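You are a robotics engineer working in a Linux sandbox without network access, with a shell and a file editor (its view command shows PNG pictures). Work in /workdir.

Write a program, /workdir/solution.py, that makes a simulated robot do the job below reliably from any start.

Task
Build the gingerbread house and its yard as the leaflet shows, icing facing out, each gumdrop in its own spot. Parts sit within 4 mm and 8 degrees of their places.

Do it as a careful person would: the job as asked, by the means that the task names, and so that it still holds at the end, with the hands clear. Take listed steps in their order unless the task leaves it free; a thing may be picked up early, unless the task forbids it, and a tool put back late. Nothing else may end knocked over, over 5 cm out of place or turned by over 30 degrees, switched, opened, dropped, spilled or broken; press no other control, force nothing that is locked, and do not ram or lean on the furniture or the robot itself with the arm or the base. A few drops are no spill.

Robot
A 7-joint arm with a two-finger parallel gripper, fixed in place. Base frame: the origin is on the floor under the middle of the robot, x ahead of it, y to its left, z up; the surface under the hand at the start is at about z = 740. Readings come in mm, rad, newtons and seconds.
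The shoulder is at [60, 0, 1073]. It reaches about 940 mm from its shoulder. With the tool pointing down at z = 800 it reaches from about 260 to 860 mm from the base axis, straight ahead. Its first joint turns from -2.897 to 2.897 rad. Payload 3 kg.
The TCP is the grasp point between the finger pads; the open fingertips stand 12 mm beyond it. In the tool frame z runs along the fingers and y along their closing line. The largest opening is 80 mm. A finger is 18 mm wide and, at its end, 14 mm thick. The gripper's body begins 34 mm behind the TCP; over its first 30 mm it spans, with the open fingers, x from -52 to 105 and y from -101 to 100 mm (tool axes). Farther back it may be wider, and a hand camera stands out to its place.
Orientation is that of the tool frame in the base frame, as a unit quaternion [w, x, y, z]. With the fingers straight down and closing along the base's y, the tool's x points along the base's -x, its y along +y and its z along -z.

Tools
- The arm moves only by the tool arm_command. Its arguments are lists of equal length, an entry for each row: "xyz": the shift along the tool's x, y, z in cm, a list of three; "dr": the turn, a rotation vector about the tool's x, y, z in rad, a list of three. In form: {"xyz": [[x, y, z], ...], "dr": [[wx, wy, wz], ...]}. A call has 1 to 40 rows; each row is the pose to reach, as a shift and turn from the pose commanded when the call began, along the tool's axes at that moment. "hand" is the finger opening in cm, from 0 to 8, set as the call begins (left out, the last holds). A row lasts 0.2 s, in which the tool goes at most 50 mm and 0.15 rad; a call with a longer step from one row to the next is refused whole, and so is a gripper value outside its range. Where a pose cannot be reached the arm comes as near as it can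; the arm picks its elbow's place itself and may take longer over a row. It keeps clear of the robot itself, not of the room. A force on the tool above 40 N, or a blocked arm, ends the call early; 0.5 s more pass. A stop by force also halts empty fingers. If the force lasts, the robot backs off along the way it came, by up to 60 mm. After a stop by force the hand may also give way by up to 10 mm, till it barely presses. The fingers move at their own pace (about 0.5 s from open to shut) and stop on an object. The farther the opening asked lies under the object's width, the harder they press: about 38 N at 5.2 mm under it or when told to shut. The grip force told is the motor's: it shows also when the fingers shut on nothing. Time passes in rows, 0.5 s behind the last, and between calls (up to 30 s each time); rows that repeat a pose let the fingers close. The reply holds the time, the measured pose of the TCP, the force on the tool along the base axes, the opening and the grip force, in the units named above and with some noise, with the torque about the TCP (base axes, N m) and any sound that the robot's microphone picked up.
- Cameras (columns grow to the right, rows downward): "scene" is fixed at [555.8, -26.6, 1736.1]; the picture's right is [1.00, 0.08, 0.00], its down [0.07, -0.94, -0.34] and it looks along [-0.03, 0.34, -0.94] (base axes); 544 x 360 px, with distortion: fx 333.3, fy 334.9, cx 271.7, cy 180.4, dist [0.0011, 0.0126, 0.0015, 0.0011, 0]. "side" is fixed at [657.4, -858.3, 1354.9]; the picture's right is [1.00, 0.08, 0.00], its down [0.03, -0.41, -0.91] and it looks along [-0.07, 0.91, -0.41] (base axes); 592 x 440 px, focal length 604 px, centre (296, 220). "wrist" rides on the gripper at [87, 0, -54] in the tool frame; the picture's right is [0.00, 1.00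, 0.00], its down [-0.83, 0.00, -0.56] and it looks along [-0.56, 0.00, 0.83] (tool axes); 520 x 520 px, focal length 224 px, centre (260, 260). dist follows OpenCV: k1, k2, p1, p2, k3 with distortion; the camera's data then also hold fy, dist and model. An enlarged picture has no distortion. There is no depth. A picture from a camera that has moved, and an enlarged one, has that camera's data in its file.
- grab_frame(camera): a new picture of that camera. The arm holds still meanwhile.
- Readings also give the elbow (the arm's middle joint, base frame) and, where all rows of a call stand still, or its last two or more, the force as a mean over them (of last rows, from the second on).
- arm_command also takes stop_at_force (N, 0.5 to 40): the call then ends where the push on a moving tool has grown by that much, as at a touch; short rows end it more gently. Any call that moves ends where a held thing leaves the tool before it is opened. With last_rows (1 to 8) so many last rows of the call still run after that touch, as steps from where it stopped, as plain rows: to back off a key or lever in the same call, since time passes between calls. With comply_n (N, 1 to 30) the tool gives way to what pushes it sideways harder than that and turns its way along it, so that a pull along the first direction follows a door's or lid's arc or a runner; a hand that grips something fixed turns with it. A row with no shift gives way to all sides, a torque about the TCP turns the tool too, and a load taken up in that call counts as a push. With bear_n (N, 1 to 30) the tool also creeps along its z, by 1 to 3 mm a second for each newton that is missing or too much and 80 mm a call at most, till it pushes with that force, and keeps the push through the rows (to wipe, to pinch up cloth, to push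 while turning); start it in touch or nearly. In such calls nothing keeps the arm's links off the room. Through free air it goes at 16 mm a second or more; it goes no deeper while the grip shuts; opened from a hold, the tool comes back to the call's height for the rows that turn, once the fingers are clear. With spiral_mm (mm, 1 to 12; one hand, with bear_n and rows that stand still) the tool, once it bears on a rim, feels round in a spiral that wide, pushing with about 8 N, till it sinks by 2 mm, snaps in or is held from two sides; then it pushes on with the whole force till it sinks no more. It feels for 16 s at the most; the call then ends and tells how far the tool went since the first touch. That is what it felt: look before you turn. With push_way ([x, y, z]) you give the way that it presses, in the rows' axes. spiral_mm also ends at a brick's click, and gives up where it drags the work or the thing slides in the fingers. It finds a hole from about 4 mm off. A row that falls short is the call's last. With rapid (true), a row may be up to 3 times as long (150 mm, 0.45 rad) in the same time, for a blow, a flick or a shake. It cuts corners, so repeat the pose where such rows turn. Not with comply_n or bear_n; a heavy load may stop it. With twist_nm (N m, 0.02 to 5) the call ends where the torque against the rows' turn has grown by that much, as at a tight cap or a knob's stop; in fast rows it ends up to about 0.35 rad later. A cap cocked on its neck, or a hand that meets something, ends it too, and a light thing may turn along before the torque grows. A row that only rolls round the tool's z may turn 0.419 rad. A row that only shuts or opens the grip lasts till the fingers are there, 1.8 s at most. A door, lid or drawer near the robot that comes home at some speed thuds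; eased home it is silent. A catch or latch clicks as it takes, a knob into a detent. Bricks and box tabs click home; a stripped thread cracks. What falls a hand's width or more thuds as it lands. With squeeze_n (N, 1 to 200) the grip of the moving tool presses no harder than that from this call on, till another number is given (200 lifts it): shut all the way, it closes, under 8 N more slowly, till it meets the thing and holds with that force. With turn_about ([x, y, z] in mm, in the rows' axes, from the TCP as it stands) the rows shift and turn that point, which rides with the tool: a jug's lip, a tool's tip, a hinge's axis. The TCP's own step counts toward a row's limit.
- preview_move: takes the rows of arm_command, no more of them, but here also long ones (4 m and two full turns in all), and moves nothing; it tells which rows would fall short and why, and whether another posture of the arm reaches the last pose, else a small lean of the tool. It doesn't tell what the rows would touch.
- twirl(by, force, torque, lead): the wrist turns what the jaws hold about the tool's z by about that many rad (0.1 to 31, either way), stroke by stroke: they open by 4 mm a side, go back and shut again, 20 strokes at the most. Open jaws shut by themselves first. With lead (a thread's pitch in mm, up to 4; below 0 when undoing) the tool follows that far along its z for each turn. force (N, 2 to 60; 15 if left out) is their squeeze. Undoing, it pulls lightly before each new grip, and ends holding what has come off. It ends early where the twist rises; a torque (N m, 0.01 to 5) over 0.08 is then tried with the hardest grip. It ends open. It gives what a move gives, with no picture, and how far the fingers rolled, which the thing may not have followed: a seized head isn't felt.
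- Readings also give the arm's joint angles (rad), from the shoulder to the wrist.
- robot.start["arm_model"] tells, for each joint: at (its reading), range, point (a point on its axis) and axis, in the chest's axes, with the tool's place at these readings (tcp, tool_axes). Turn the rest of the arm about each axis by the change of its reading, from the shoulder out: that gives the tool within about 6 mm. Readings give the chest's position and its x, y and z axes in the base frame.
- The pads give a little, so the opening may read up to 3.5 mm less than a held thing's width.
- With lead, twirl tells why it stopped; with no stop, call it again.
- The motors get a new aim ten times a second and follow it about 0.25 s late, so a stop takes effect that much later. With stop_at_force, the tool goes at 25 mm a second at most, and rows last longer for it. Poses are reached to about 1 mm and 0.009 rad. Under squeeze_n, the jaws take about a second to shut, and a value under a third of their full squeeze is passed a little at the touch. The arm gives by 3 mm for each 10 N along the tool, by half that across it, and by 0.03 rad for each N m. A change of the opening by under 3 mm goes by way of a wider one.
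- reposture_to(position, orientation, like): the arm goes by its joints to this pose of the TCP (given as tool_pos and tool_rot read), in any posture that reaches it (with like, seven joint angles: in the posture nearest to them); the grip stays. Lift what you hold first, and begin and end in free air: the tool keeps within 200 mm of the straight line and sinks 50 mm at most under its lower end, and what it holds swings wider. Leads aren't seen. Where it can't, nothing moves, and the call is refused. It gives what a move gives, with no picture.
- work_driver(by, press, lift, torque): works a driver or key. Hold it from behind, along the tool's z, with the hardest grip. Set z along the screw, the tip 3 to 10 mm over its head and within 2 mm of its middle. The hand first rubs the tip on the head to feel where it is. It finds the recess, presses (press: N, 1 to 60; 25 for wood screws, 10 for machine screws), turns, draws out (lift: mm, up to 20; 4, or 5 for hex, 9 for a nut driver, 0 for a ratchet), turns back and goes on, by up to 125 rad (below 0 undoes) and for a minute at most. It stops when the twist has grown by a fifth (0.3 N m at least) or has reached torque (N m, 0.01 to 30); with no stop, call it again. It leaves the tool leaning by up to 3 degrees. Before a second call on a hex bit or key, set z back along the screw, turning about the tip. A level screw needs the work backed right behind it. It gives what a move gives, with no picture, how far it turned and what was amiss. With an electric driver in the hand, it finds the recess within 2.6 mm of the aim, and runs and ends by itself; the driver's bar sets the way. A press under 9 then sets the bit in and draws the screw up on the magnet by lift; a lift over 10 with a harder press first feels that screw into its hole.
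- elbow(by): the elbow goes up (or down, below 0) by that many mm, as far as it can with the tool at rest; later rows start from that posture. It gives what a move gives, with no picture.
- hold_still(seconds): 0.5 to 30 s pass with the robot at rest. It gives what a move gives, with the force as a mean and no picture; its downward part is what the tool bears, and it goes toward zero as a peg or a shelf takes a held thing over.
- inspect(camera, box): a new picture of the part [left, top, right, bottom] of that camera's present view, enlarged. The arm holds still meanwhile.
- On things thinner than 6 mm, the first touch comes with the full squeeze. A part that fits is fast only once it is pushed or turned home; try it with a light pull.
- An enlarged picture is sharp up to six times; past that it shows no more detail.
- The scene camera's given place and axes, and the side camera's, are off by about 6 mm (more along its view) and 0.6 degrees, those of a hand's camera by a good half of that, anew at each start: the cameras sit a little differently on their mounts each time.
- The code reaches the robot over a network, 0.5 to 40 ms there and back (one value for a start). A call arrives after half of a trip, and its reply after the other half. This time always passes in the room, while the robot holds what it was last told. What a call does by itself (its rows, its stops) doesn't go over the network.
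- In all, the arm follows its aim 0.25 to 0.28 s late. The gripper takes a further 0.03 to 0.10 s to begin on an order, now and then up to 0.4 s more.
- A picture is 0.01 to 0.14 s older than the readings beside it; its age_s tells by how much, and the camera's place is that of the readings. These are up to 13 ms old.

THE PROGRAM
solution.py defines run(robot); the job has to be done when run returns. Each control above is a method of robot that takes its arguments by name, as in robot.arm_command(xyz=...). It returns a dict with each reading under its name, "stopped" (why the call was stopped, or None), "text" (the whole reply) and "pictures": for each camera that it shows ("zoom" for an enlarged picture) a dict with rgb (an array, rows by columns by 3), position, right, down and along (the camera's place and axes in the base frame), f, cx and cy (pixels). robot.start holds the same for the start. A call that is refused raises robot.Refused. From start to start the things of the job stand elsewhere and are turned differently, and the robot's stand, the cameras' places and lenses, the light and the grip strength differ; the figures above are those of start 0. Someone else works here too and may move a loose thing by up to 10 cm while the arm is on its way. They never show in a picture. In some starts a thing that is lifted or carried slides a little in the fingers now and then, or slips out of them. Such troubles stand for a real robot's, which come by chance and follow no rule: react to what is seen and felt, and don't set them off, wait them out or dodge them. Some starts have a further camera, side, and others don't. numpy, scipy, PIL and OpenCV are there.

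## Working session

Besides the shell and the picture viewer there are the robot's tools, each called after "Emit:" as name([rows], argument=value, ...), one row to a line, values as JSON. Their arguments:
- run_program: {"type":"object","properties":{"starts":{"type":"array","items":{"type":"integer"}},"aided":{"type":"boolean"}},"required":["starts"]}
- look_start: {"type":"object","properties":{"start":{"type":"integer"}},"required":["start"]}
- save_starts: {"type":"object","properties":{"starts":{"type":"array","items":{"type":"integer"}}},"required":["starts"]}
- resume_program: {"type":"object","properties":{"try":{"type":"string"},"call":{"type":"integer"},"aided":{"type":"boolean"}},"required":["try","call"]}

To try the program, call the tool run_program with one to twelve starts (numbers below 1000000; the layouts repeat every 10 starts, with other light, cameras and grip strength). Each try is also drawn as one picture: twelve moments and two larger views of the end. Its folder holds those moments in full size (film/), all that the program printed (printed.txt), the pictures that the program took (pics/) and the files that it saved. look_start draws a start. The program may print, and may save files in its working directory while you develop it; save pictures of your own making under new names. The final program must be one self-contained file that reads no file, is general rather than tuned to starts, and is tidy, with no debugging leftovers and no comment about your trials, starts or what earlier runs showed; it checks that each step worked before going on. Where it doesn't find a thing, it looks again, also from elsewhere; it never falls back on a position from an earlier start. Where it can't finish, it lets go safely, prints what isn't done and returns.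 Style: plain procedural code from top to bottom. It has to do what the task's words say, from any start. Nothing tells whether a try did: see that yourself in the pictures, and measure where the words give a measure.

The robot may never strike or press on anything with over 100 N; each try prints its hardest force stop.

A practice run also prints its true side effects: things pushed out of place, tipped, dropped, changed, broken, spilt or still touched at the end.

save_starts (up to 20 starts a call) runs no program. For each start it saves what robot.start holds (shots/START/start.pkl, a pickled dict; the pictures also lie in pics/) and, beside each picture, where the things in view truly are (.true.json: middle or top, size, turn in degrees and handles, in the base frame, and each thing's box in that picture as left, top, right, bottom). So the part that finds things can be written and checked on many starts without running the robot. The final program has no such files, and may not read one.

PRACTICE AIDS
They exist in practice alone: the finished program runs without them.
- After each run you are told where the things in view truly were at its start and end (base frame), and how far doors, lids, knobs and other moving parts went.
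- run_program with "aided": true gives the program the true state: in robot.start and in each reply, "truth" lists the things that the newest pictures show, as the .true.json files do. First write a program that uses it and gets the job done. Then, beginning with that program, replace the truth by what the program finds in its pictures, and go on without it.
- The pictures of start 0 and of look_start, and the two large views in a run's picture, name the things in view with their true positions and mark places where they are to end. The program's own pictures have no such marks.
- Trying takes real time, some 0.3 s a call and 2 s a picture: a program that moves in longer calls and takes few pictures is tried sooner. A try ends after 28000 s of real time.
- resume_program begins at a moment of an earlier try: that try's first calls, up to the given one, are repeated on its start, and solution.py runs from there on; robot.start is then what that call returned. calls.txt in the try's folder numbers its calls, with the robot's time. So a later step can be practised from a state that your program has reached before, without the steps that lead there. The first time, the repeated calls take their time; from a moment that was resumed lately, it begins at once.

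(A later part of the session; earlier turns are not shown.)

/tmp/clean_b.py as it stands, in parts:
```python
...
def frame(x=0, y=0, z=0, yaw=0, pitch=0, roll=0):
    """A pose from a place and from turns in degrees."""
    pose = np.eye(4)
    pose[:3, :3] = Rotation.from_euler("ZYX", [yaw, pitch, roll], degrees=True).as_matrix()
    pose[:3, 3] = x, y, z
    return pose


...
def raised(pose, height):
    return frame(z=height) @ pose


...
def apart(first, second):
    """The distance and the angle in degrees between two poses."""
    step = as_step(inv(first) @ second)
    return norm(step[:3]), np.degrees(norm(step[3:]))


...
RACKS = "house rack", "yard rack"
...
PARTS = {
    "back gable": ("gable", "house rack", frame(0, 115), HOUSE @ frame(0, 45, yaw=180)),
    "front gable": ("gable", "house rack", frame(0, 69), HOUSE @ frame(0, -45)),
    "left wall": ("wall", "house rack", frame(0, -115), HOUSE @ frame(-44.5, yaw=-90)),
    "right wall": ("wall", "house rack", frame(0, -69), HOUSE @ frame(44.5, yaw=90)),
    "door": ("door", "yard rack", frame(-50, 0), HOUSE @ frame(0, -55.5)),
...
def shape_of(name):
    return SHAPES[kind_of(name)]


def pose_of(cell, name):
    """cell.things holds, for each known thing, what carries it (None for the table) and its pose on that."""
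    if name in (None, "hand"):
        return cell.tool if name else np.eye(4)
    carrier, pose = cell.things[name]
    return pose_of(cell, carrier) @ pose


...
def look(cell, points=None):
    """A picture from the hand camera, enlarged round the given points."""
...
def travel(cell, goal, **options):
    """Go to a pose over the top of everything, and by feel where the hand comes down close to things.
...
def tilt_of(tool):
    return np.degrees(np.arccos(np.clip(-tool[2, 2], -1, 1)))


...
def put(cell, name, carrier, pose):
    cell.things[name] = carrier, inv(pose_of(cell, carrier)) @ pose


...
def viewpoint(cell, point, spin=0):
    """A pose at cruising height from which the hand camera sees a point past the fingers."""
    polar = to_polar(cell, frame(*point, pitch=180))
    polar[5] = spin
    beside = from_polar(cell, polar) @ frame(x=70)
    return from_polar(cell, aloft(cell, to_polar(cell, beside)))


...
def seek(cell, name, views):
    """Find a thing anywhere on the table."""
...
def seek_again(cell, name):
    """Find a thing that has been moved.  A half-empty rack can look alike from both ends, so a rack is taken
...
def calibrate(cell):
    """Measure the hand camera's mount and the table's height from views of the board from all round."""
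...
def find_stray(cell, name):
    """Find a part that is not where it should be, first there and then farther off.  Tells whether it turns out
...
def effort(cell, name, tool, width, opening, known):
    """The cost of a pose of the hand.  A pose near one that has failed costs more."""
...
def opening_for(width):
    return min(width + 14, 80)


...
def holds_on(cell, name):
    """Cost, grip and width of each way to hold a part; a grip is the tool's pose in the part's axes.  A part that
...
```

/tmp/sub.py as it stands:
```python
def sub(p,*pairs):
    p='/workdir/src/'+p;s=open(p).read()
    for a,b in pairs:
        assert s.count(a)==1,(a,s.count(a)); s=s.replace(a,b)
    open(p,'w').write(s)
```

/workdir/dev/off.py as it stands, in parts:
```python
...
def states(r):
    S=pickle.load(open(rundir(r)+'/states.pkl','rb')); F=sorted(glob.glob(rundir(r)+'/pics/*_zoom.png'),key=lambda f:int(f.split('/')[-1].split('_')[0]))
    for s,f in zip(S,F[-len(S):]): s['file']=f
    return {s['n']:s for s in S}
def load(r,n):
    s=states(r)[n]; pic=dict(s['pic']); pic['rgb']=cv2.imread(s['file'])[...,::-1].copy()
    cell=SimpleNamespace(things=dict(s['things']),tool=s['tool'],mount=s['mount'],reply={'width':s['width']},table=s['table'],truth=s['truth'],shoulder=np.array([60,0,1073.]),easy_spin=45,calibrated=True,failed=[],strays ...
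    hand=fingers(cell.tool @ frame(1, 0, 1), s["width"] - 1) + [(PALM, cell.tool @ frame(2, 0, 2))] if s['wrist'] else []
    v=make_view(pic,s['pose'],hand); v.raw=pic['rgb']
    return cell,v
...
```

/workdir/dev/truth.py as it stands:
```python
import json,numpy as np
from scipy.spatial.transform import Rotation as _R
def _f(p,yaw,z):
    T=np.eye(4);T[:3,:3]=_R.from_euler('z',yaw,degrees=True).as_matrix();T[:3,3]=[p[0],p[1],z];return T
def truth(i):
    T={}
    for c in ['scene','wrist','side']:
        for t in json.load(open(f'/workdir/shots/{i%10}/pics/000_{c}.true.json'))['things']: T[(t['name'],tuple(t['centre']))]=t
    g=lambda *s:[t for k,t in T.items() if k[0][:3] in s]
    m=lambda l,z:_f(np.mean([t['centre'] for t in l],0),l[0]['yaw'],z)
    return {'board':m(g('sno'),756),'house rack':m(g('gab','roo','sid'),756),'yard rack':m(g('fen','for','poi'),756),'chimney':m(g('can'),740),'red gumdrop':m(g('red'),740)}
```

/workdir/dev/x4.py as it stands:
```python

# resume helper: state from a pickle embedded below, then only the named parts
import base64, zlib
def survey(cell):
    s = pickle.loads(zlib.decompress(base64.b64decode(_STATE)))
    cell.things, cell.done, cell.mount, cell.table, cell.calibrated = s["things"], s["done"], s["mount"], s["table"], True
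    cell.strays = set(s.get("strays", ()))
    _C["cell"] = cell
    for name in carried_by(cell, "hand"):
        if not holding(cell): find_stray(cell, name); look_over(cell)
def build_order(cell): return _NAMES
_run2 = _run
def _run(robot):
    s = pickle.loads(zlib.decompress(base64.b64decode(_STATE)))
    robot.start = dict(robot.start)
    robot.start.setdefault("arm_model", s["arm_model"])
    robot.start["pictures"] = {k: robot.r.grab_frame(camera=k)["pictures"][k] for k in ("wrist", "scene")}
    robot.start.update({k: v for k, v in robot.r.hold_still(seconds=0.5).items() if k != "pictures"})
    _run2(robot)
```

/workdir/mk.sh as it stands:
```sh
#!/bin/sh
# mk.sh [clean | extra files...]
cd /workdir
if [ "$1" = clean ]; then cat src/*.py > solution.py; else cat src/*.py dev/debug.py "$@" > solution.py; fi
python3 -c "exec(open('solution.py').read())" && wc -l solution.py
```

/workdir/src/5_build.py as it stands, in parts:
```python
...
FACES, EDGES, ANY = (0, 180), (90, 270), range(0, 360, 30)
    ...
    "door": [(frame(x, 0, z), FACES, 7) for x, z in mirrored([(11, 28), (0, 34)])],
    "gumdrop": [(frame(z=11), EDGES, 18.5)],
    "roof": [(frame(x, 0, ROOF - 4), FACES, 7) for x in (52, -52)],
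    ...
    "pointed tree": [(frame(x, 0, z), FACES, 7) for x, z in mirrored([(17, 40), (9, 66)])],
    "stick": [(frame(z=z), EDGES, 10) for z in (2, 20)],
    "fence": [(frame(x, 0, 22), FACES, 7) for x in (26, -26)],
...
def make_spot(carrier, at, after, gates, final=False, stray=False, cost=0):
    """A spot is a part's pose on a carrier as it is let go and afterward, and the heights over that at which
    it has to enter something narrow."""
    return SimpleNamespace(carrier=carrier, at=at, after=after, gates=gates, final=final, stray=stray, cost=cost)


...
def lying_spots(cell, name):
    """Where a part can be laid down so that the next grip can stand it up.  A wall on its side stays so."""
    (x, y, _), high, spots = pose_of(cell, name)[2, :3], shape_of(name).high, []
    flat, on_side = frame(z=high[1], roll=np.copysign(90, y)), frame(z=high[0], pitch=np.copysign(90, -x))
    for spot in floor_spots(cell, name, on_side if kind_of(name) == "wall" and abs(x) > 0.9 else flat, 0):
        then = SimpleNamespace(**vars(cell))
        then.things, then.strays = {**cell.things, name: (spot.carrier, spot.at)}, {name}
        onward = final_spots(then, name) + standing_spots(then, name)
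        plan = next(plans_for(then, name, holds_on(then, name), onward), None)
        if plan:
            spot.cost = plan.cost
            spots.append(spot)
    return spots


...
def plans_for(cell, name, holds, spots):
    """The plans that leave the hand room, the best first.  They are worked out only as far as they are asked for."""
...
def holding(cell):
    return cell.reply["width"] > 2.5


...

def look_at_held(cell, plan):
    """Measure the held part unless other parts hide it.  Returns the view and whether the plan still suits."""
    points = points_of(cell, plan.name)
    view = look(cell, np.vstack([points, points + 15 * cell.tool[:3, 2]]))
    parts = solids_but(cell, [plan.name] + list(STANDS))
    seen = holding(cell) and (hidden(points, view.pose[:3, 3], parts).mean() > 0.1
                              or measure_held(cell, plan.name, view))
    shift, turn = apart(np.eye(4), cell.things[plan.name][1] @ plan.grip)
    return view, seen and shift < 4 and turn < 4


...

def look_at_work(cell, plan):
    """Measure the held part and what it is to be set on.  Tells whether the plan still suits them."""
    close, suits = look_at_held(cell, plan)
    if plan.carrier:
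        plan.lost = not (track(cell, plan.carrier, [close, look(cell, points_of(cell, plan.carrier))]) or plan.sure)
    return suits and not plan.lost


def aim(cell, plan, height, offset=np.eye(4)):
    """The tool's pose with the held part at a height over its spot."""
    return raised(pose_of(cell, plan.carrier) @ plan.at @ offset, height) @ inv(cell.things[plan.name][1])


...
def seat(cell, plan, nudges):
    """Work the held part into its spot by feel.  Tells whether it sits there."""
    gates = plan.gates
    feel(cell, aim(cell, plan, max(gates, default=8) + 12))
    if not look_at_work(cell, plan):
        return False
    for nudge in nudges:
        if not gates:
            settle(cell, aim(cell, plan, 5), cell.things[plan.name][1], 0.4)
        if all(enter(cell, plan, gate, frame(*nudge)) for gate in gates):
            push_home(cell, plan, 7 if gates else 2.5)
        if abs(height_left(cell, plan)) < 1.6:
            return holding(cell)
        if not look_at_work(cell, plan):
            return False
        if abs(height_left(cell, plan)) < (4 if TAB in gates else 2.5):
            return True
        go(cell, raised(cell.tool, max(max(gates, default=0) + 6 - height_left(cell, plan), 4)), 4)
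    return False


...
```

View /workdir/v/m.png

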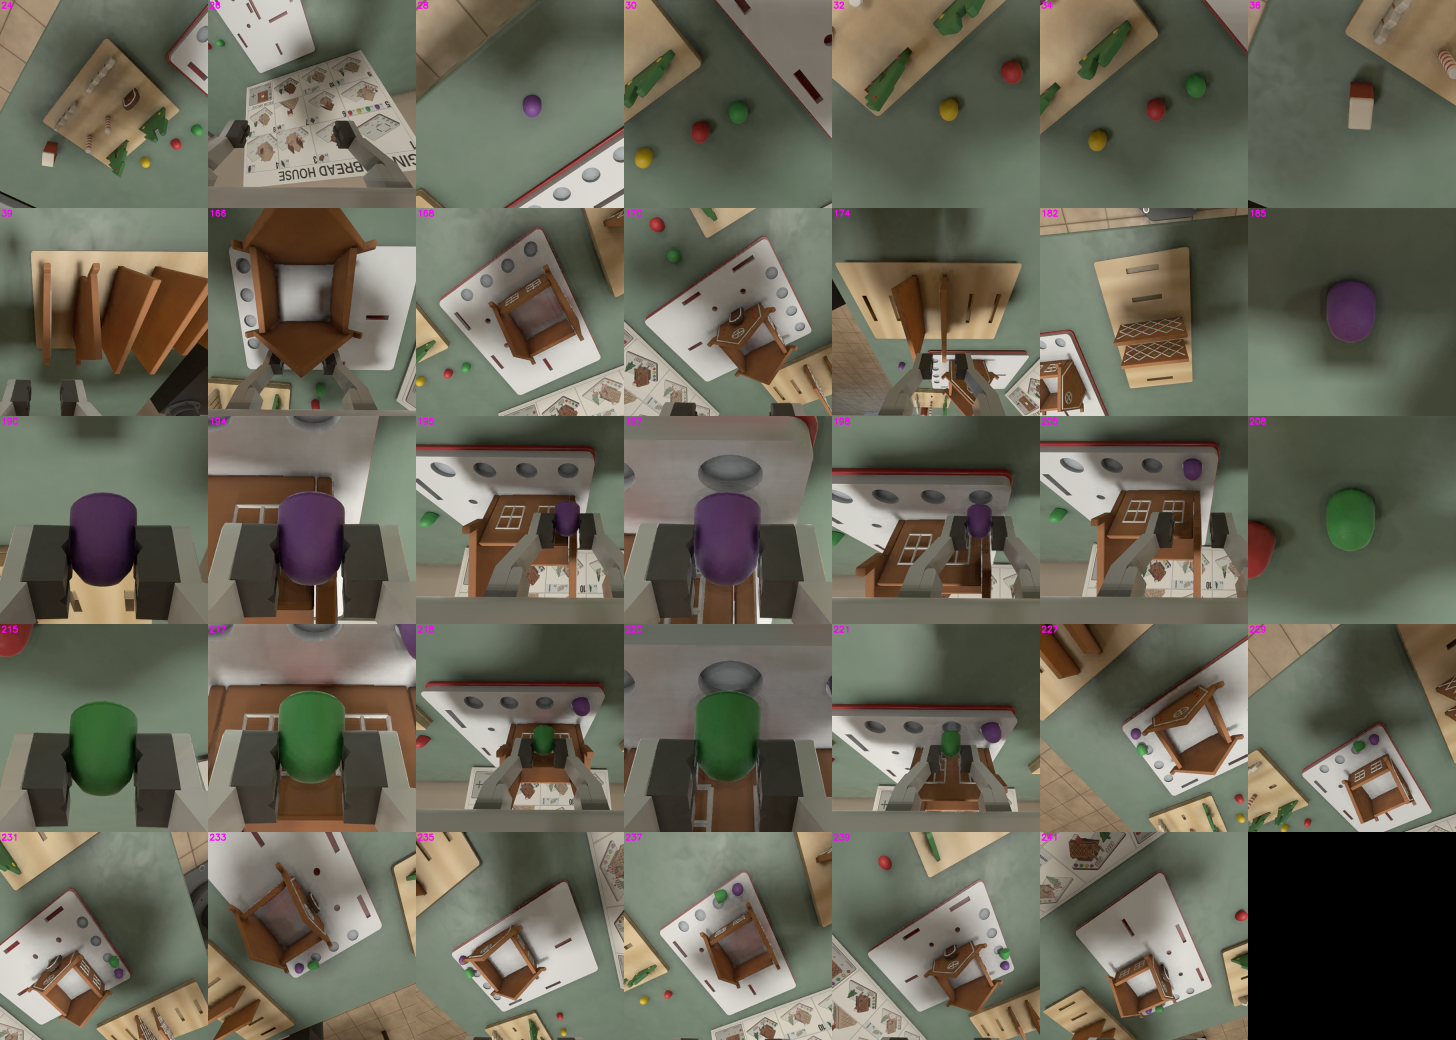

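View /workdir/runs/044_start12908/film.png

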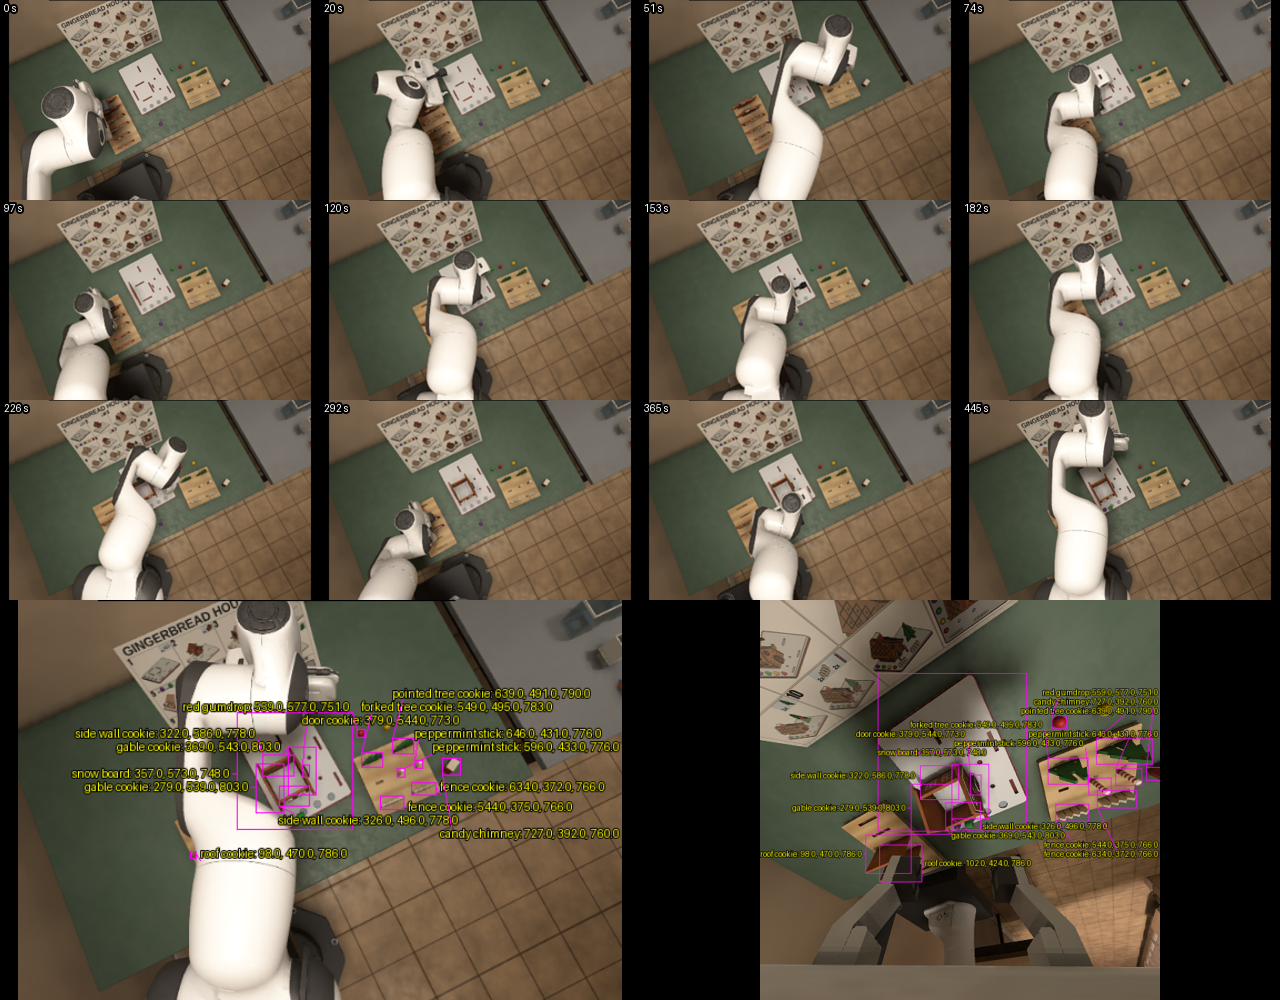

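```bash
cd /workdir && cat rs.py; echo ----; cat dev/off.py; echo ---; cat dev/debug.py; ls -t dev | head -20; python - <<'E'
import glob,cv2,numpy as np
d='/workdir/runs/044_start12908';calls=[int(l.split()[0]) for l in open(d+'/calls.txt') if l.split()[-1]=='inspect']
F=sorted(glob.glob(d+'/pics/*_zoom.png'),key=lambda f:int(f.split('/')[-1].split('_')[0]))
r=[]
for c,(x,y) in {227:(103,124),229:(110,122),231:(113,129),233:(105,133),237:(97,64),239:(173,122)}.items():
    im=cv2.imread(F[calls.index(c)]);x,y=int(x*2.5),int(y*2.5)
    r.append((255*(cv2.resize(im[y-40:y+40,x-40:x+40],(260,260),interpolation=cv2.INTER_CUBIC)/255)**.7).astype(np.uint8))
cv2.imwrite('v/m.png',np.hstack(r))
E
```

```text
# rs.py RUN.START picnumber part... : build a resume program with the belief at that picture
exec(open('/workdir/dev/off.py').read())
import base64,zlib,os
s=states(sys.argv[1])[int(sys.argv[2])];s={k:s[k] for k in ('things','done','mount','table','strays') if k in s}
s['arm_model']=pickle.load(open(sorted(glob.glob('/workdir/shots/*/start.pkl'))[0],'rb'))['arm_model']
open('/tmp/state.py','w').write(f"_STATE={base64.b64encode(zlib.compress(pickle.dumps(s)))!r}\n_NAMES={sys.argv[3:]!r}\n")
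os.system('/workdir/mk.sh /tmp/state.py dev/x4.py '+os.environ.get('X',''))
----
import glob,pickle,time,sys
for f in sorted(glob.glob('/workdir/src/*.py')): exec(open(f).read())
exec(open('/workdir/dev/truth.py').read())
np.set_printoptions(suppress=True,precision=2,linewidth=170)
def D(a,b):
    s=as_step(inv(a)@b); return np.r_[s[:3],np.degrees(s[3:])].round(2)
def overlay(view,members,pose,others=(),im=None,k=1):
    if im is None: im=cv2.resize((255*(view.rgb/255)**.7).astype(np.uint8),None,fx=k,fy=k)
    eye=view.pose[:3,3]
    for s,at in members:
        p,w,wt=(lathed_edges if s.turned else slab_edges)(s,moved(inv(pose@at),eye))
        P=moved(pose@at,p);h=hidden(P,eye,view.hand+list(others)+[(s,pose@a) for s,a in members])
        for u,x in zip(project(view,P[~h]),wt[~h]):
            u=np.round((u+.5)*k-.5).astype(int)
            if 0<=u[0]<im.shape[1] and 0<=u[1]<im.shape[0]: im[u[1],u[0]]=(0,255,255) if x==1 else (255,255,0)
    return im
def group(n): return [(shape_of(n),np.eye(4))]+[(SHAPES[p[0]],p[2]) for p in PARTS.values() if p[1]==n]
def sheet(ims,cols,out='/workdir/v/m.png',s=1):
    h=max(i.shape[0] for i in ims);w=max(i.shape[1] for i in ims)
    M=np.zeros((h*-(-len(ims)//cols),w*cols,3),np.uint8)
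    for k,i in enumerate(ims): M[k//cols*h:k//cols*h+i.shape[0],k%cols*w:k%cols*w+i.shape[1]]=i
    if s!=1: M=cv2.resize(M,None,fx=s,fy=s,interpolation=cv2.INTER_AREA)
    cv2.imwrite(out,M[...,::-1])
def rundir(r):
    a,_,b=str(r).partition('.'); return glob.glob(f'/workdir/runs/{int(a):03d}_'+(f'start{b}' if b else '*'))[0]
import functools
@functools.cache
def states(r):
    S=pickle.load(open(rundir(r)+'/states.pkl','rb')); F=sorted(glob.glob(rundir(r)+'/pics/*_zoom.png'),key=lambda f:int(f.split('/')[-1].split('_')[0]))
    for s,f in zip(S,F[-len(S):]): s['file']=f
    return {s['n']:s for s in S}
def load(r,n):
    s=states(r)[n]; pic=dict(s['pic']); pic['rgb']=cv2.imread(s['file'])[...,::-1].copy()
    cell=SimpleNamespace(things=dict(s['things']),tool=s['tool'],mount=s['mount'],reply={'width':s['width']},table=s['table'],truth=s['truth'],shoulder=np.array([60,0,1073.]),easy_spin=45,calibrated=True,failed=[],strays=set(),drawn=[],done=s.get('done',[k for k,v in s['things'].items() if v[0]=='board']))
    hand=fingers(cell.tool @ frame(1, 0, 1), s["width"] - 1) + [(PALM, cell.tool @ frame(2, 0, 2))] if s['wrist'] else []
    v=make_view(pic,s['pose'],hand); v.raw=pic['rgb']
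    return cell,v
def draw(cell,v,k=1,names=None):
    im=cv2.resize((255*(v.raw/255)**.7).astype(np.uint8),None,fx=k,fy=k)
    for nm in names or cell.things: overlay(v,[(shape_of(nm),np.eye(4))],pose_of(cell,nm),solids_but(cell,[nm]),im,k)
    return im
TN={'gable':'gable','wall':'side','door':'door','roof':'roof','chimney':'candy','forked tree':'forked','pointed tree':'pointed','stick':'pepper','fence':'fence','gumdrop':'red','board':'snow'}
def vs_truth(c,nm):
    sh=shape_of(nm);T=pose_of(c,nm);mid=(sh.points.min(0)+sh.points.max(0))/2;k=PARTS[nm][0] if nm in PARTS else nm
    L=[t for t in c.truth or [] if t['name'].startswith(TN.get(k,'zz'))]
    if not L: return None
    t=min(L,key=lambda t:norm(t['centre']-moved(T,mid))); return (moved(inv(T),t['centre'])-mid).round(1),t['yaw'],t['tilt']
---


# ======== debug layer
import pickle, time, sys, traceback, warnings
warnings.simplefilter("ignore")
np.set_printoptions(suppress=True, precision=2, linewidth=200)
_L = []; _S = []; _C = {"n": 0, "depth": 0}
def _p(*a): _L.append(f"{_C['n']:4d} " + "  " * _C["depth"] + " ".join(str(x) for x in a))
def _D(a, b):
    s = as_step(inv(a) @ b); return np.r_[s[:3], np.degrees(s[3:])].round(2)
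def _P(T): return np.r_[T[:3, 3], Rotation.from_matrix(T[:3, :3]).as_euler("ZYX", degrees=True)].round(1)
_TN={'gable':'gable','wall':'side','door':'door','roof':'roof','chimney':'candy','forked tree':'forked','pointed tree':'pointed','stick':'pepper','fence':'fence'}
def _held(r):
    c = _C.get("cell")
    h = c and carried_by(c, "hand")
    if not h or "truth" not in r: return ""
    c2 = SimpleNamespace(things=c.things); note(c2, r); T = pose_of(c2, h[0]); sh = shape_of(h[0]); mid = (sh.points.min(0) + sh.points.max(0)) / 2
    L = [t for t in r["truth"] if t["name"].startswith(_TN.get(PARTS[h[0]][0], h[0]))]
    if not L: return ""
    t = min(L, key=lambda t: norm(t["centre"] - moved(T, mid)))
    return f"T{(moved(inv(T), t['centre']) - mid).round(1)} {t['tilt']}"
class _Robot:
    def __init__(s, r): s.r = r; s.start = r.start; s.Refused = r.Refused
    def __getattr__(s, k):
        f = getattr(s.r, k)
        def g(**kw):
            _C["n"] += 1
            r = f(**kw); _C["last"] = r
            if "truth" in r: _C["truth"] = r["truth"]
            if k == "preview_move" and "would fall short" in r: _p("SHORT", r["would fall short"][-170:])
            if "tool_pos" in r:
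                _p(".", k if k != "arm_command" else len(kw["xyz"]), r["tool_pos"], "F", r["ft_force"], "w", r["width"],
                   {a: b for a, b in kw.items() if a not in ("xyz", "dr")} or "", ("STOP " + r["stopped"][:110]) if r["stopped"] else "",
                   _held(r), *[f"[{a}: {str(b)[:150]}]" for a, b in r.items() if a not in _KEYS])
            return r
        return g
_KEYS = {"stopped", "text", "time_s", "tool_pos", "tool_rot", "ft_force", "ft_torque", "width", "grip_force", "joint angles", "elbow",
         "chest position", "chest axes", "pictures", "truth", "joints allow a turn about the tool's z of"}
def _short(x):
    if isinstance(x, np.ndarray) and x.shape == (4, 4): return _P(x)
    if isinstance(x, (float, np.floating)): return round(float(x), 2)
    if isinstance(x, (str, int, bool, np.bool_)) or x is None: return x
    if isinstance(x, tuple): return "(" + " ".join(str(_short(y)) for y in x) + ")"
    if hasattr(x, "grip"): return f"{x.name} cost {x.cost:.1f} grip {_P(x.grip)} {x.carrier} {_P(x.at)[3]} {x.final}"
    return "_"
def _wrap(name):
    if name not in globals(): return
    f = globals()[name]
    def g(cell, *a, **k):
        _C["cell"] = cell
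        _p(">" + name, *[_short(x) for x in a if name != "seat"]); _C["depth"] += 1
        if name == "measure_held": before = cell.things[a[0]][1]; _C["quiet"] = 1
        try: r = f(cell, *a, **k)
        finally: _C["depth"] -= 1; nq = _C.get("quiet"); _C["quiet"] = 0
        if name == "measure_held": _p("INHAND", _D(np.eye(4), cell.things[a[0]][1] @ inv(before)), "best share", round(float(_C.get("best", 0)), 2), "fits", nq); _C["best"] = 0
        _p("<" + name, _short(r), *([cell.reply["joint angles"]] if name == "travel" else []),
           *([_D(a[0], cell.tool)] if name in ("settle", "travel") else []), *([_P(cell.mount), cell.table] if name == "calibrate" else []))
        return r
    globals()[name] = g
for _n in "seek confirm calibrate travel settle choose make_room pick place measure_held seat seek_again verify recover stand_up set_down final_check let_go find_stray locate look_over".split(): _wrap(_n)
_fit = fit
def fit(views, members, pose, others, span, *a, **k):
    r = _fit(views, members, pose, others, span, *a, **k)
    nm = [a for a, b in SHAPES.items() if b is members[0][0]]
    if _C.get("quiet"): _C["quiet"] += 1
    if _C.get("quiet") and nm != ["board"]: _C["best"] = max(_C.get("best", 0), r[1])
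    if _C.get("quiet", 0) < 3 or nm == ["board"]: _p("fit", nm[0] if nm else "?", len(members), _D(pose, r[0]), "share", round(float(r[1]), 2), "->", _P(r[0]))
    return r
_mv = make_view
def make_view(picture, pose, hand=()):
    cell = _C["cell"]
    _S.append(dict(n=_C["n"], pic={k: v for k, v in picture.items() if k != "rgb"}, pose=pose, wrist=bool(hand), tool=cell.tool, mount=cell.mount,
                   width=cell.reply["width"], done=list(cell.done), strays=set(cell.strays), things=dict(cell.things), truth=_C.get("truth"), table=cell.table))
    _p("PIC", "wrist" if hand else "scene", "f", picture["f"])
    return _mv(picture, pose, hand)
_run = run
def run(robot):
    t = time.time(), time.process_time()
    cov = set(); fn = run.__code__.co_filename
    def _line(code, n):
        if code.co_filename == fn: cov.add(n)
        return sys.monitoring.DISABLE
    try:
        M = sys.monitoring; M.use_tool_id(1, "c"); M.register_callback(1, M.events.LINE, _line); M.set_events(1, M.events.LINE)
    except Exception as e: print(e)
    try: _run(_Robot(robot))
    except BaseException: print(traceback.format_exc()[-350:])
    finally:
        pickle.dump(cov, open("cov.pkl", "wb"))
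        open("log.txt", "w").write("\n".join(_L) + "\n"); pickle.dump(_S, open("states.pkl", "wb"))
        print("real", round(time.time() - t[0]), "cpu", round(time.process_time() - t[1]))
lastpics.py
ends.py
x10.py
x4.py
off.py
nf.py
x9.py
x8.py
lc.py
debug.py
x7.py
ih7.py
ih6.py
ih5.py
ov.py
near.py
tab.py
mc.py
x3.py
st2.py
```

View /workdir/v/m.png

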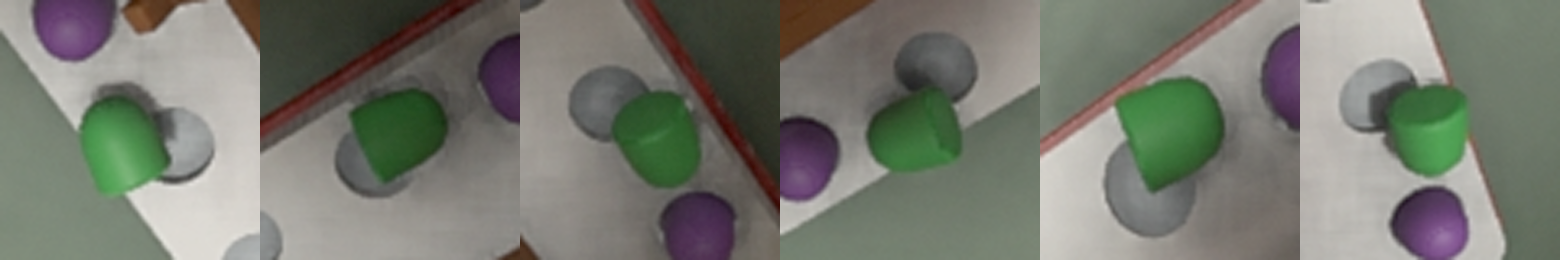

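```bash
cd /workdir && cp -r src /tmp/src_c; cat dev/x4.py; echo ---; cat dev/x7.py; echo ---; cat dev/nf.py; echo; cat runs/044_start12908/pics/075_zoom.json; ls runs/044_start12908/pics | tail -2
```

```text
# resume helper: state from a pickle embedded below, then only the named parts
import base64, zlib
def survey(cell):
    s = pickle.loads(zlib.decompress(base64.b64decode(_STATE)))
    cell.things, cell.done, cell.mount, cell.table, cell.calibrated = s["things"], s["done"], s["mount"], s["table"], True
    cell.strays = set(s.get("strays", ()))
    _C["cell"] = cell
    for name in carried_by(cell, "hand"):
        if not holding(cell): find_stray(cell, name); look_over(cell)
def build_order(cell): return _NAMES
_run2 = _run
def _run(robot):
    s = pickle.loads(zlib.decompress(base64.b64decode(_STATE)))
    robot.start = dict(robot.start)
    robot.start.setdefault("arm_model", s["arm_model"])
    robot.start["pictures"] = {k: robot.r.grab_frame(camera=k)["pictures"][k] for k in ("wrist", "scene")}
    robot.start.update({k: v for k, v in robot.r.hold_still(seconds=0.5).items() if k != "pictures"})
    _run2(robot)
---

_pick0, _install0, _dropped = pick, install, set()
def _rng(cell):
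    if not hasattr(cell, "rng"): cell.rng = np.random.default_rng(int(cell.table * 1e4))
    return cell.rng
def _shift(cell, stand):
    r = _rng(cell); put(cell, stand, None, pose_of(cell, stand) @ frame(*r.normal(0, 20, 2), yaw=r.normal(0, 6))); _p("SHIFT", stand)
def pick(cell, name):
    r = _rng(cell)
    if _C["n"] > 1300: raise KeyboardInterrupt
    if name not in _dropped and PARTS[name][1] and r.random() < .06: _shift(cell, PARTS[name][1])
    plan = _pick0(cell, name)
    if name not in _dropped:
        if r.random() < {"gumdrop": .1, "wall": .4, "gable": .12, "roof": .15}.get(kind_of(name), .25):
            k = 20 if PARTS[name][1] is None else 3
            go(cell, raised(cell.tool, r.uniform(-25, 0)) @ frame(y=r.normal() * 2, roll=r.normal() * 2, pitch=r.normal() * k))
            set_fingers(cell, plan.width + 10); go(cell, raised(cell.tool, 30)); set_fingers(cell, 0); _p("DROP", name); print("DROP", _C["n"], name)
        elif r.random() < .06: _shift(cell, "board")
    _dropped.add(name)
    return plan
---
# the final "no plan" situations of runs: nofit(runs) -> [(run, name, cell, views)]
import sys; _argv=sys.argv[1:]; sys.argv=sys.argv[:1]
exec(open('/workdir/dev/plan.py').read())
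import re,collections
def nofit(r):
    L=open(rundir(r)+'/log.txt').read().split('\n')
    i=max(k for k,l in enumerate(L) if '<locate [' in l)
    nm=re.search(r'>locate (\D+?) _',[l for l in L[:i] if '>locate' in l][-1])[1]
    ns=[int(l.split()[0]) for l in L[:i] if 'PIC wrist' in l][-4:]
    V=[load(r,n)[1] for n in ns];c=load(r,ns[-1])[0]
    pose=frame(*map(float,L[i].split('[')[1].strip(' ]').split()))
    globals()['seek_again']=lambda *a:None; track_surroundings(c,pose[:3,3],V)
    c.things[nm]=None,at_rest(c,nm,pose);c.strays={nm}
    return nm,c,V
CASES=['37.80','37.85','37.87','37.88','36.83','36.84','36.86','36.87','27.67','30.50']

277_zoom.json
277_zoom.pngcat: runs/044_start12908/pics/075_zoom.json: No such file or directory
```

```bash
cd /workdir && cat > dev/x11.py <<'E'

import base64, zlib
def survey(cell):
    _C["cell"] = cell
    cell.done = list(PARTS)[:6]
    cell.things = {"board": (None, frame(357, 573, 756, 93)), "house rack": (None, frame(100, 447, 756, 3)), "yard rack": (None, frame(591, 433, 756, -2))}
    cell.things.update({n: (p[1], p[2]) for n, p in PARTS.items() if p[1]})
    cell.things.update({n: ("board", PARTS[n][3]) for n in cell.done})
    travel(cell, viewpoint(cell, (357, 573, 756))); calibrate(cell)
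    for r in RACKS: put(cell, r, None, raised(pose_of(cell, r), cell.table - 740)); seek_again(cell, r)
    cell.drawn = ["house rack"]; views = []
    for n in ("leaflet", "yellow gumdrop", "red gumdrop", "chimney"): seek(cell, n, views)
    cell.things["green gumdrop"] = "board", PARTS["green gumdrop"][3]
    find_stray(cell, "green gumdrop"); look(cell)
def build_order(cell): return ["green gumdrop"]
_run2 = _run
def _run(robot):
    robot.start = dict(robot.start)
    robot.start.setdefault("arm_model", _ARM)
    robot.start["pictures"] = {k: robot.r.grab_frame(camera=k)["pictures"][k] for k in ("wrist", "scene")}
    robot.start.update({k: v for k, v in robot.r.hold_still(seconds=0.5).items() if k != "pictures"})
    _run2(robot)
E
python - <<'E'
import pickle,glob,json,numpy as np
a=pickle.load(open(sorted(glob.glob('/workdir/shots/*/start.pkl'))[0],'rb'))['arm_model']
open('/workdir/dev/arm.py','w').write('\n_ARM='+json.dumps(a,default=lambda x:np.asarray(x).tolist())+'\n')
E
./mk.sh dev/arm.py dev/x11.py
```

```text
Traceback (most recent call last):
  File "<string>", line 1, in <module>
    exec(open('solution.py').read())
    ~~~~^^^^^^^^^^^^^^^^^^^^^^^^^^^^
  File "<string>", line 1777, in <module>
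NameError: name 'false' is not defined. Did you mean: 'False'?
```

Emit:
resume_program(try="044_start12908", call=242)

```text
start 12908: the program crashed; ended at 445 s after 0 calls; force stops 0; side effects: none; picture: runs/045_start12908/film.png
truly, at the start (base frame, mm): snow board middle [357.0, 573.0, 748.0], turned 93.0 degrees; side wall cookie middle [134.0, 334.0, 778.0], turned 3.0 degrees; gable cookie middle [125.0, 518.0, 803.0], turned 3.0 degrees; roof cookie middle [130.0, 426.0, 786.0], turned 3.0 degrees; fence cookie middle [544.0, 375.0, 766.0], turned -2.0 degrees; peppermint stick middle [596.0, 433.0, 776.0], turned -2.0 degrees; side wall cookie middle [132.0, 380.0, 778.0], turned 3.0 degrees; gable cookie middle [123.0, 564.0, 803.0], turned 3.0 degrees; roof cookie middle [127.0, 472.0, 786.0], turned 3.0 degrees; fence cookie middle [634.0, 371.0, 766.0], turned -2.0 degrees; peppermint stick middle [646.0, 431.0, 776.0], turned -2.0 degrees; door cookie middle [541.0, 435.0, 773.0], turned -2.0 degrees; forked tree cookie middle [549.0, 495.0, 783.0], turned -2.0 degrees; pointed tree cookie middle [639.0, 491.0, 790.0], turned -2.0 degrees; candy chimney middle [727.0, 392.0, 760.0], turned 27.0 degrees; red gumdrop middle [559.0, 577.0, 751.0], turned -12.0 degrees
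truly, at the end (base frame, mm): snow board middle [357.0, 573.0, 748.0], turned 93.0 degrees; side wall cookie middle [326.0, 496.0, 778.0], turned 3.0 degrees; gable cookie middle [369.0, 543.0, 803.0], turned 93.0 degrees; roof cookie middle [102.0, 424.0, 786.0], turned 3.0 degrees; fence cookie middle [544.0, 375.0, 766.0], turned -2.0 degrees; peppermint stick middle [596.0, 433.0, 776.0], turned -2.0 degrees; side wall cookie middle [322.0, 586.0, 778.0], turned -177.0 degrees; gable cookie middle [279.0, 539.0, 803.0], turned -87.0 degrees; roof cookie middle [98.0, 470.0, 786.0], turned 3.0 degrees; fence cookie middle [634.0, 372.0, 766.0], turned -2.0 degrees; peppermint stick middle [646.0, 431.0, 776.0], turned -2.0 degrees; door cookie middle [379.0, 544.0, 773.0], turned 93.0 degrees; forked tree cookie middle [549.0, 495.0, 783.0], turned -2.0 degrees; pointed tree cookie middle [639.0, 491.0, 790.0], turned -2.0 degrees; candy chimney middle [727.0, 392.0, 760.0], turned 27.0 degrees; red gumdrop middle [559.0, 577.0, 751.0], turned -12.0 degrees
Traceback (most recent call last):
  File "solution.py", line 1777, in <module>
    _ARM={"at": [1.16012, -0.318, -0.20577, 2.37173, -0.07226, 1.08315, 0.99815], "range": [[-2.86234, 2.86234], [-1.72788, 1.72788], [-2.86234, 2.86234], [0.10472, 3.03687], [-2.86234, 2.86234], [-0.57596, 3.12414], [-3.64774, 2.07694]], "point": [[60.0, 0.0, 0.0], [60.0, 0.0, 0.0], [20.6, -90.6, 300.2], [66.6, -27.0, 325.4], [276.2, 287.3, 218.0], [276.2, 287.3, 218.0], [323.9, 361.3, 111.0]], "axis": [[0.0, 0.0, 1.0], [-0.9169, 0.3992, 0.0], [-0.1248, -0.2867, 0.9499], [-0.8201, 0.5687, 0.0639], [0.4784, 0.7425, -0.4689], [-0.8406, 0.5416, 0.0001], [-0.0003, -0.0003, -1.0]], "slides": [false, false, false, false, false, false,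 false], "tcp": [323.8, 361.2, 11.0], "tool_axes": [[-1.0, -0.0002, 0.0003], [-0.0002, 1.0, -0.0003], [-0.0003, -0.0003, -1.0]]}
                                                                                                                                                                                                                                                                                                                                                                                                                                                                                                                                                                                                                    ^^^^^
NameError: name 'false' is not defined. Did you mean: 'False'?
```

```bash
cd /workdir && sed -i 's/false/False/g' dev/arm.py && ./mk.sh dev/arm.py dev/x11.py
```

```text
1799 solution.py
```

Emit:
resume_program(try="044_start12908", call=242)

```text
start 12908: the program ran to its end; ended at 472 s after 19 calls; force stops 0; side effects: none; picture: runs/046_start12908/film.png
truly, at the start (base frame, mm): snow board middle [357.0, 573.0, 748.0], turned 93.0 degrees; side wall cookie middle [134.0, 334.0, 778.0], turned 3.0 degrees; gable cookie middle [125.0, 518.0, 803.0], turned 3.0 degrees; roof cookie middle [130.0, 426.0, 786.0], turned 3.0 degrees; fence cookie middle [544.0, 375.0, 766.0], turned -2.0 degrees; peppermint stick middle [596.0, 433.0, 776.0], turned -2.0 degrees; side wall cookie middle [132.0, 380.0, 778.0], turned 3.0 degrees; gable cookie middle [123.0, 564.0, 803.0], turned 3.0 degrees; roof cookie middle [127.0, 472.0, 786.0], turned 3.0 degrees; fence cookie middle [634.0, 371.0, 766.0], turned -2.0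 degrees; peppermint stick middle [646.0, 431.0, 776.0], turned -2.0 degrees; door cookie middle [541.0, 435.0, 773.0], turned -2.0 degrees; forked tree cookie middle [549.0, 495.0, 783.0], turned -2.0 degrees; pointed tree cookie middle [639.0, 491.0, 790.0], turned -2.0 degrees; candy chimney middle [727.0, 392.0, 760.0], turned 27.0 degrees; red gumdrop middle [559.0, 577.0, 751.0], turned -12.0 degrees
truly, at the end (base frame, mm): snow board middle [357.0, 573.0, 748.0], turned 93.0 degrees; side wall cookie middle [326.0, 496.0, 778.0], turned 3.0 degrees; gable cookie middle [369.0, 543.0, 803.0], turned 93.0 degrees; roof cookie middle [102.0, 424.0, 786.0], turned 3.0 degrees; fence cookie middle [544.0, 375.0, 766.0], turned -2.0 degrees; peppermint stick middle [596.0, 433.0, 776.0], turned -2.0 degrees; side wall cookie middle [322.0, 586.0, 778.0], turned -177.0 degrees; gable cookie middle [279.0, 539.0, 803.0], turned -87.0 degrees; roof cookie middle [98.0, 470.0, 786.0], turned 3.0 degrees; fence cookie middle [634.0, 372.0, 766.0], turned -2.0 degrees; peppermint stick middle [646.0, 431.0, 776.0], turned -2.0 degrees; door cookie middle [379.0, 544.0, 773.0], turned 93.0 degrees; forked tree cookie middle [549.0, 495.0, 783.0], turned -2.0 degrees; pointed tree cookie middle [639.0, 491.0, 790.0], turned -2.0 degrees; candy chimney middle [727.0, 392.0, 760.0], turned 27.0 degrees; red gumdrop middle [559.0, 577.0, 751.0], turned -12.0 degrees
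wargs)
           ~~~~~~^^^^^^^^^^^^^^^^^^^^^^^^^^^^^^
  File "solution.py", line 872, in misfit
    return np.ravel([project(view, points_of(cell, "board")) - pixels for view, _, pixels in seen])
                     ~~~~~~~~~~~~~~~~~~~~~~~~~~~~~~~~~~~~~~~~^~~~~~~~
ValueError: operands could not be broadcast together with shapes (2594,2) (830,2) 

real 14 cpu 1
```

```bash
cd /workdir && python - <<'E'
s=open('dev/x11.py').read()
a='    cell.things.update({n: ("board", PARTS[n][3]) for n in cell.done})\n'
b='    travel(cell, viewpoint(cell, (357, 573, 756))); calibrate(cell)\n'
open('dev/x11.py','w').write(s.replace(a+b,b+a))
E
./mk.sh dev/arm.py dev/x11.py
```

```text
1799 solution.py
```

Emit:
resume_program(try="044_start12908", call=242)

```text
start 12908: the program ran to its end; ended at 547 s after 43 calls; force stops 0; side effects: none; picture: runs/047_start12908/film.png
truly, at the start (base frame, mm): snow board middle [357.0, 573.0, 748.0], turned 93.0 degrees; side wall cookie middle [134.0, 334.0, 778.0], turned 3.0 degrees; gable cookie middle [125.0, 518.0, 803.0], turned 3.0 degrees; roof cookie middle [130.0, 426.0, 786.0], turned 3.0 degrees; fence cookie middle [544.0, 375.0, 766.0], turned -2.0 degrees; peppermint stick middle [596.0, 433.0, 776.0], turned -2.0 degrees; side wall cookie middle [132.0, 380.0, 778.0], turned 3.0 degrees; gable cookie middle [123.0, 564.0, 803.0], turned 3.0 degrees; roof cookie middle [127.0, 472.0, 786.0], turned 3.0 degrees; fence cookie middle [634.0, 371.0, 766.0], turned -2.0 degrees; peppermint stick middle [646.0, 431.0, 776.0], turned -2.0 degrees; door cookie middle [541.0, 435.0, 773.0], turned -2.0 degrees; forked tree cookie middle [549.0, 495.0, 783.0], turned -2.0 degrees; pointed tree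 cookie middle [639.0, 491.0, 790.0], turned -2.0 degrees; candy chimney middle [727.0, 392.0, 760.0], turned 27.0 degrees; red gumdrop middle [559.0, 577.0, 751.0], turned -12.0 degrees
truly, at the end (base frame, mm): snow board middle [357.0, 573.0, 748.0], turned 93.0 degrees; side wall cookie middle [326.0, 496.0, 778.0], turned 3.0 degrees; gable cookie middle [369.0, 543.0, 803.0], turned 93.0 degrees; roof cookie middle [102.0, 424.0, 786.0], turned 3.0 degrees; fence cookie middle [544.0, 375.0, 766.0], turned -2.0 degrees; peppermint stick middle [596.0, 433.0, 776.0], turned -2.0 degrees; side wall cookie middle [322.0, 586.0, 778.0], turned -177.0 degrees; gable cookie middle [279.0, 539.0, 803.0], turned -87.0 degrees; roof cookie middle [98.0, 470.0, 786.0], turned 3.0 degrees; fence cookie middle [634.0, 372.0, 766.0], turned -2.0 degrees; peppermint stick middle [646.0, 431.0, 776.0], turned -2.0 degrees; door cookie middle [379.0, 544.0, 773.0], turned 93.0 degrees; forked tree cookie middle [549.0, 495.0, 783.0], turned -2.0 degrees; pointed tree cookie middle [639.0, 491.0, 790.0], turned -2.0 degrees; candy chimney middle [727.0, 392.0, 760.0], turned 27.0 degrees; red gumdrop middle [559.0, 577.0, 751.0], turned -12.0 degrees
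Stopped: the green gumdrop could not be picked up.  Not in place: green gumdrop, yellow gumdrop, red gumdrop, left roof, right roof, chimney, forked tree, pointed tree, left stick, right stick, left fence, right fence.
real 324 cpu 277
```

```bash
cd /workdir && cp /tmp/clean_b.py solution.py; grep -v "fit " runs/047_start12908/log.txt | tail -12 | cut -c1-150; cat > dev/g1.py <<'E'
exec(open('/workdir/dev/off.py').read())
S=states(47);n=max(S);c,v=load(47,n);nm='green gumdrop';c.strays={nm}
P=inv(pose_of(c,'board'))@pose_of(c,nm);print(P, np.degrees(np.arccos(P[2,2])))
H=list(holds_on(c,nm));print(len(H));t=time.time()
ok=[(h,e) for h in H if (e:=effort(c,nm,pose_of(c,nm)@h[1],h[2],opening_for(h[2]),{}))<np.inf]
print(len(ok),time.time()-t)
for h,e in ok[:20]: T=P@h[1];print(round(h[0],1),round(e,1),T[:3,3],T[:3,1],T[:3,2])
E
OMP_NUM_THREADS=1 python dev/g1.py
```

```text
  38   >locate green gumdrop _ _ _
  38   <locate [327.2 443.8 767.7 -98.2   0.  102.2]
  38 <find_stray False
  39 PIC wrist f 224.1
  39 >pick green gumdrop
  39   >choose green gumdrop _ _
  39   <choose None
  39   >choose green gumdrop _ _ _
  39   <choose None
  39 >let_go
  40   . 2 [363.2, 513.2, 1030.7] F [0.8, -0.6, -0.3] w 39.9   
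  40 <let_go None
[[  -0.98    0.04    0.18 -126.99]
 [   0.18    0.21    0.96   36.25]
 [  -0.      0.98   -0.21   11.29]
 [   0.      0.      0.      1.  ]] 102.20913241651722
910
10 12.4685959815979
6.1 12.1 [-128.19   60.85   16.24] [-0.87  0.06 -0.49] [ 0.49  0.07 -0.87]
6.4 5.9 [-128.67   59.83   16.99] [-0.87  0.06 -0.49] [ 0.49  0.24 -0.84]
7.1 5.9 [-129.11   57.82   17.54] [-0.87  0.06 -0.49] [ 0.47  0.41 -0.78]
7.1 3.7 [-129.11   57.82   17.54] [ 0.87 -0.06  0.49] [ 0.47  0.41 -0.78]
6.4 2.2 [-128.67   59.83   16.99] [ 0.87 -0.06  0.49] [ 0.49  0.24 -0.84]
6.1 20.2 [-128.19   60.85   16.24] [ 0.87 -0.06  0.49] [ 0.49  0.07 -0.87]
9.4 7.4 [-128.31   61.75   16.56] [-0.87  0.06 -0.49] [ 0.49  0.24 -0.84]
10.1 7.5 [-128.75   59.74   17.12] [-0.87  0.06 -0.49] [ 0.47  0.41 -0.78]
10.1 5.3 [-128.75   59.74   17.12] [ 0.87 -0.06  0.49] [ 0.47  0.41 -0.78]
9.4 3.7 [-128.31   61.75   16.56] [ 0.87 -0.06  0.49] [ 0.49  0.24 -0.84]
```

```bash
cd /workdir && cat /tmp/sub.py | head -12; python - <<'E'
exec(open('/tmp/sub.py').read())
sub('5_build.py',
('''    "gumdrop": [(frame(z=11), EDGES, 18.5)],''','''    "gumdrop": [(frame(z=11), range(0, 360, 15), 18.5)],'''),
('''    "stick": [(frame(z=z), EDGES, 10) for z in (2, 20)],''','''    "stick": [(frame(z=z), ANY, 10) for z in (2, 20)],'''),
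('''    """Where a part can be laid down so that the next grip can stand it up.  A wall on its side stays so."""''',
 '''    """Where a part can be laid down so that the next grip can stand it up.  A wall on its side stays so,
    and a round part may be rolled."""'''),
('''        if plan:
            spot.cost = plan.cost
            spots.append(spot)
''','''        if plan:
            rolled = [spot.at @ frame(yaw=turn) for turn in (ANY if shape_of(name).turned else (0,))]
            spots += [make_spot(spot.carrier, at, spot.at, (), stray=True, cost=plan.cost) for at in rolled]
'''),
('''def look_at_held(cell, plan):
    """Measure the held part unless other parts hide it.  Returns the view and whether the plan still suits."""
''','''def look_at_held(cell, plan, leeway=0):
    """Measure the held part unless other parts hide it.  Returns the view and whether the plan still suits.
    The plan takes over a slide within the leeway, in mm and degrees, if that leaves the hand room."""
'''),
('''    shift, turn = apart(np.eye(4), cell.things[plan.name][1] @ plan.grip)
    return view, seen and shift < 4 and turn < 4
''','''    grip = inv(cell.things[plan.name][1])
    if 4 <= max(apart(grip, plan.grip)) < leeway:
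        if effort(cell, plan.name, aim(cell, plan, 0), plan.width, plan.opening, {}) < np.inf:
            plan.grip = grip
    return view, seen and max(apart(grip, plan.grip)) < 4
'''),
('''def look_at_work(cell, plan):''','''def look_at_work(cell, plan, leeway=12):'''),
('''    close, suits = look_at_held(cell, plan)
''','''    close, suits = look_at_held(cell, plan, leeway)
'''),
('''            return holding(cell)
        if not look_at_work(cell, plan):''','''            return holding(cell)
        if not look_at_work(cell, plan, leeway=0):'''))
E
cat >> dev/g1.py <<'E'
for sp in (final_spots,standing_spots,lying_spots):
    t=time.time();S=sp(c,nm);t1=time.time();p=next(plans_for(c,nm,H,S),None)
    print(sp.__name__,len(S),round(t1-t),round(time.time()-t1),p and (p.cost,p.carrier,p.at[:3,3],p.grip[:3,3],[tilt_of(x) for x in p.tools]))
E
sed -i 's/ok\[:20\]/ok[10:22]/' dev/g1.py; OMP_NUM_THREADS=1 python dev/g1.py
```

```text
def sub(p,*pairs):
    p='/workdir/src/'+p;s=open(p).read()
    for a,b in pairs:
        assert s.count(a)==1,(a,s.count(a)); s=s.replace(a,b)
    open(p,'w').write(s)
[[  -0.98    0.04    0.18 -126.99]
 [   0.18    0.21    0.96   36.25]
 [  -0.      0.98   -0.21   11.29]
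 [   0.      0.      0.      1.  ]] 102.20913241651722
1566
50 24.80100989341736
12.1 20.7 [-129.17   47.83   16.51] [-0.87  0.06 -0.49] [ 0.42 -0.43 -0.8 ]
12.9 16.3 [-130.05   48.15   18.11] [-0.87  0.06 -0.49] [ 0.42 -0.43 -0.8 ]
12.4 13.1 [-129.12   49.27   16.58] [-0.87  0.06 -0.49] [ 0.46 -0.27 -0.85]
11.3 10.9 [-128.68   50.48   15.93] [-0.87  0.06 -0.49] [ 0.48 -0.1  -0.87]
12.1 9.9 [-129.49   51.16   17.45] [-0.87  0.06 -0.49] [ 0.48 -0.1  -0.87]
11.3 10.5 [-128.94   51.81   16.56] [-0.87  0.06 -0.49] [ 0.49  0.07 -0.87]
12.1 9.8 [-129.72   52.68   18.04] [-0.87  0.06 -0.49] [ 0.49  0.07 -0.87]
11.6 4.7 [-129.4    50.95   17.27] [-0.87  0.06 -0.49] [ 0.49  0.24 -0.84]
12.4 3.6 [-130.2    51.67   18.78] [-0.87  0.06 -0.49] [ 0.49  0.24 -0.84]
12.3 4.8 [-129.78   49.24   17.75] [-0.87  0.06 -0.49] [ 0.47  0.41 -0.78]
13.1 3.2 [-130.64   49.66   19.34] [-0.87  0.06 -0.49] [ 0.47  0.41 -0.78]
8.9 4.1 [-126.14   49.44   14.55] [-0.96  0.12 -0.25] [ 0.24 -0.08 -0.97]
final_spots 12 0 4 None
standing_spots 12 0 4 None
lying_spots 180 335 41 (np.float64(26.966682565334928), 'board', array([118.5, -73. ,   9.7]), array([ 2.78, 10.37, 12.9 ]), [np.float64(14.881456363633593), np.float64(17.963860129831385)])
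```

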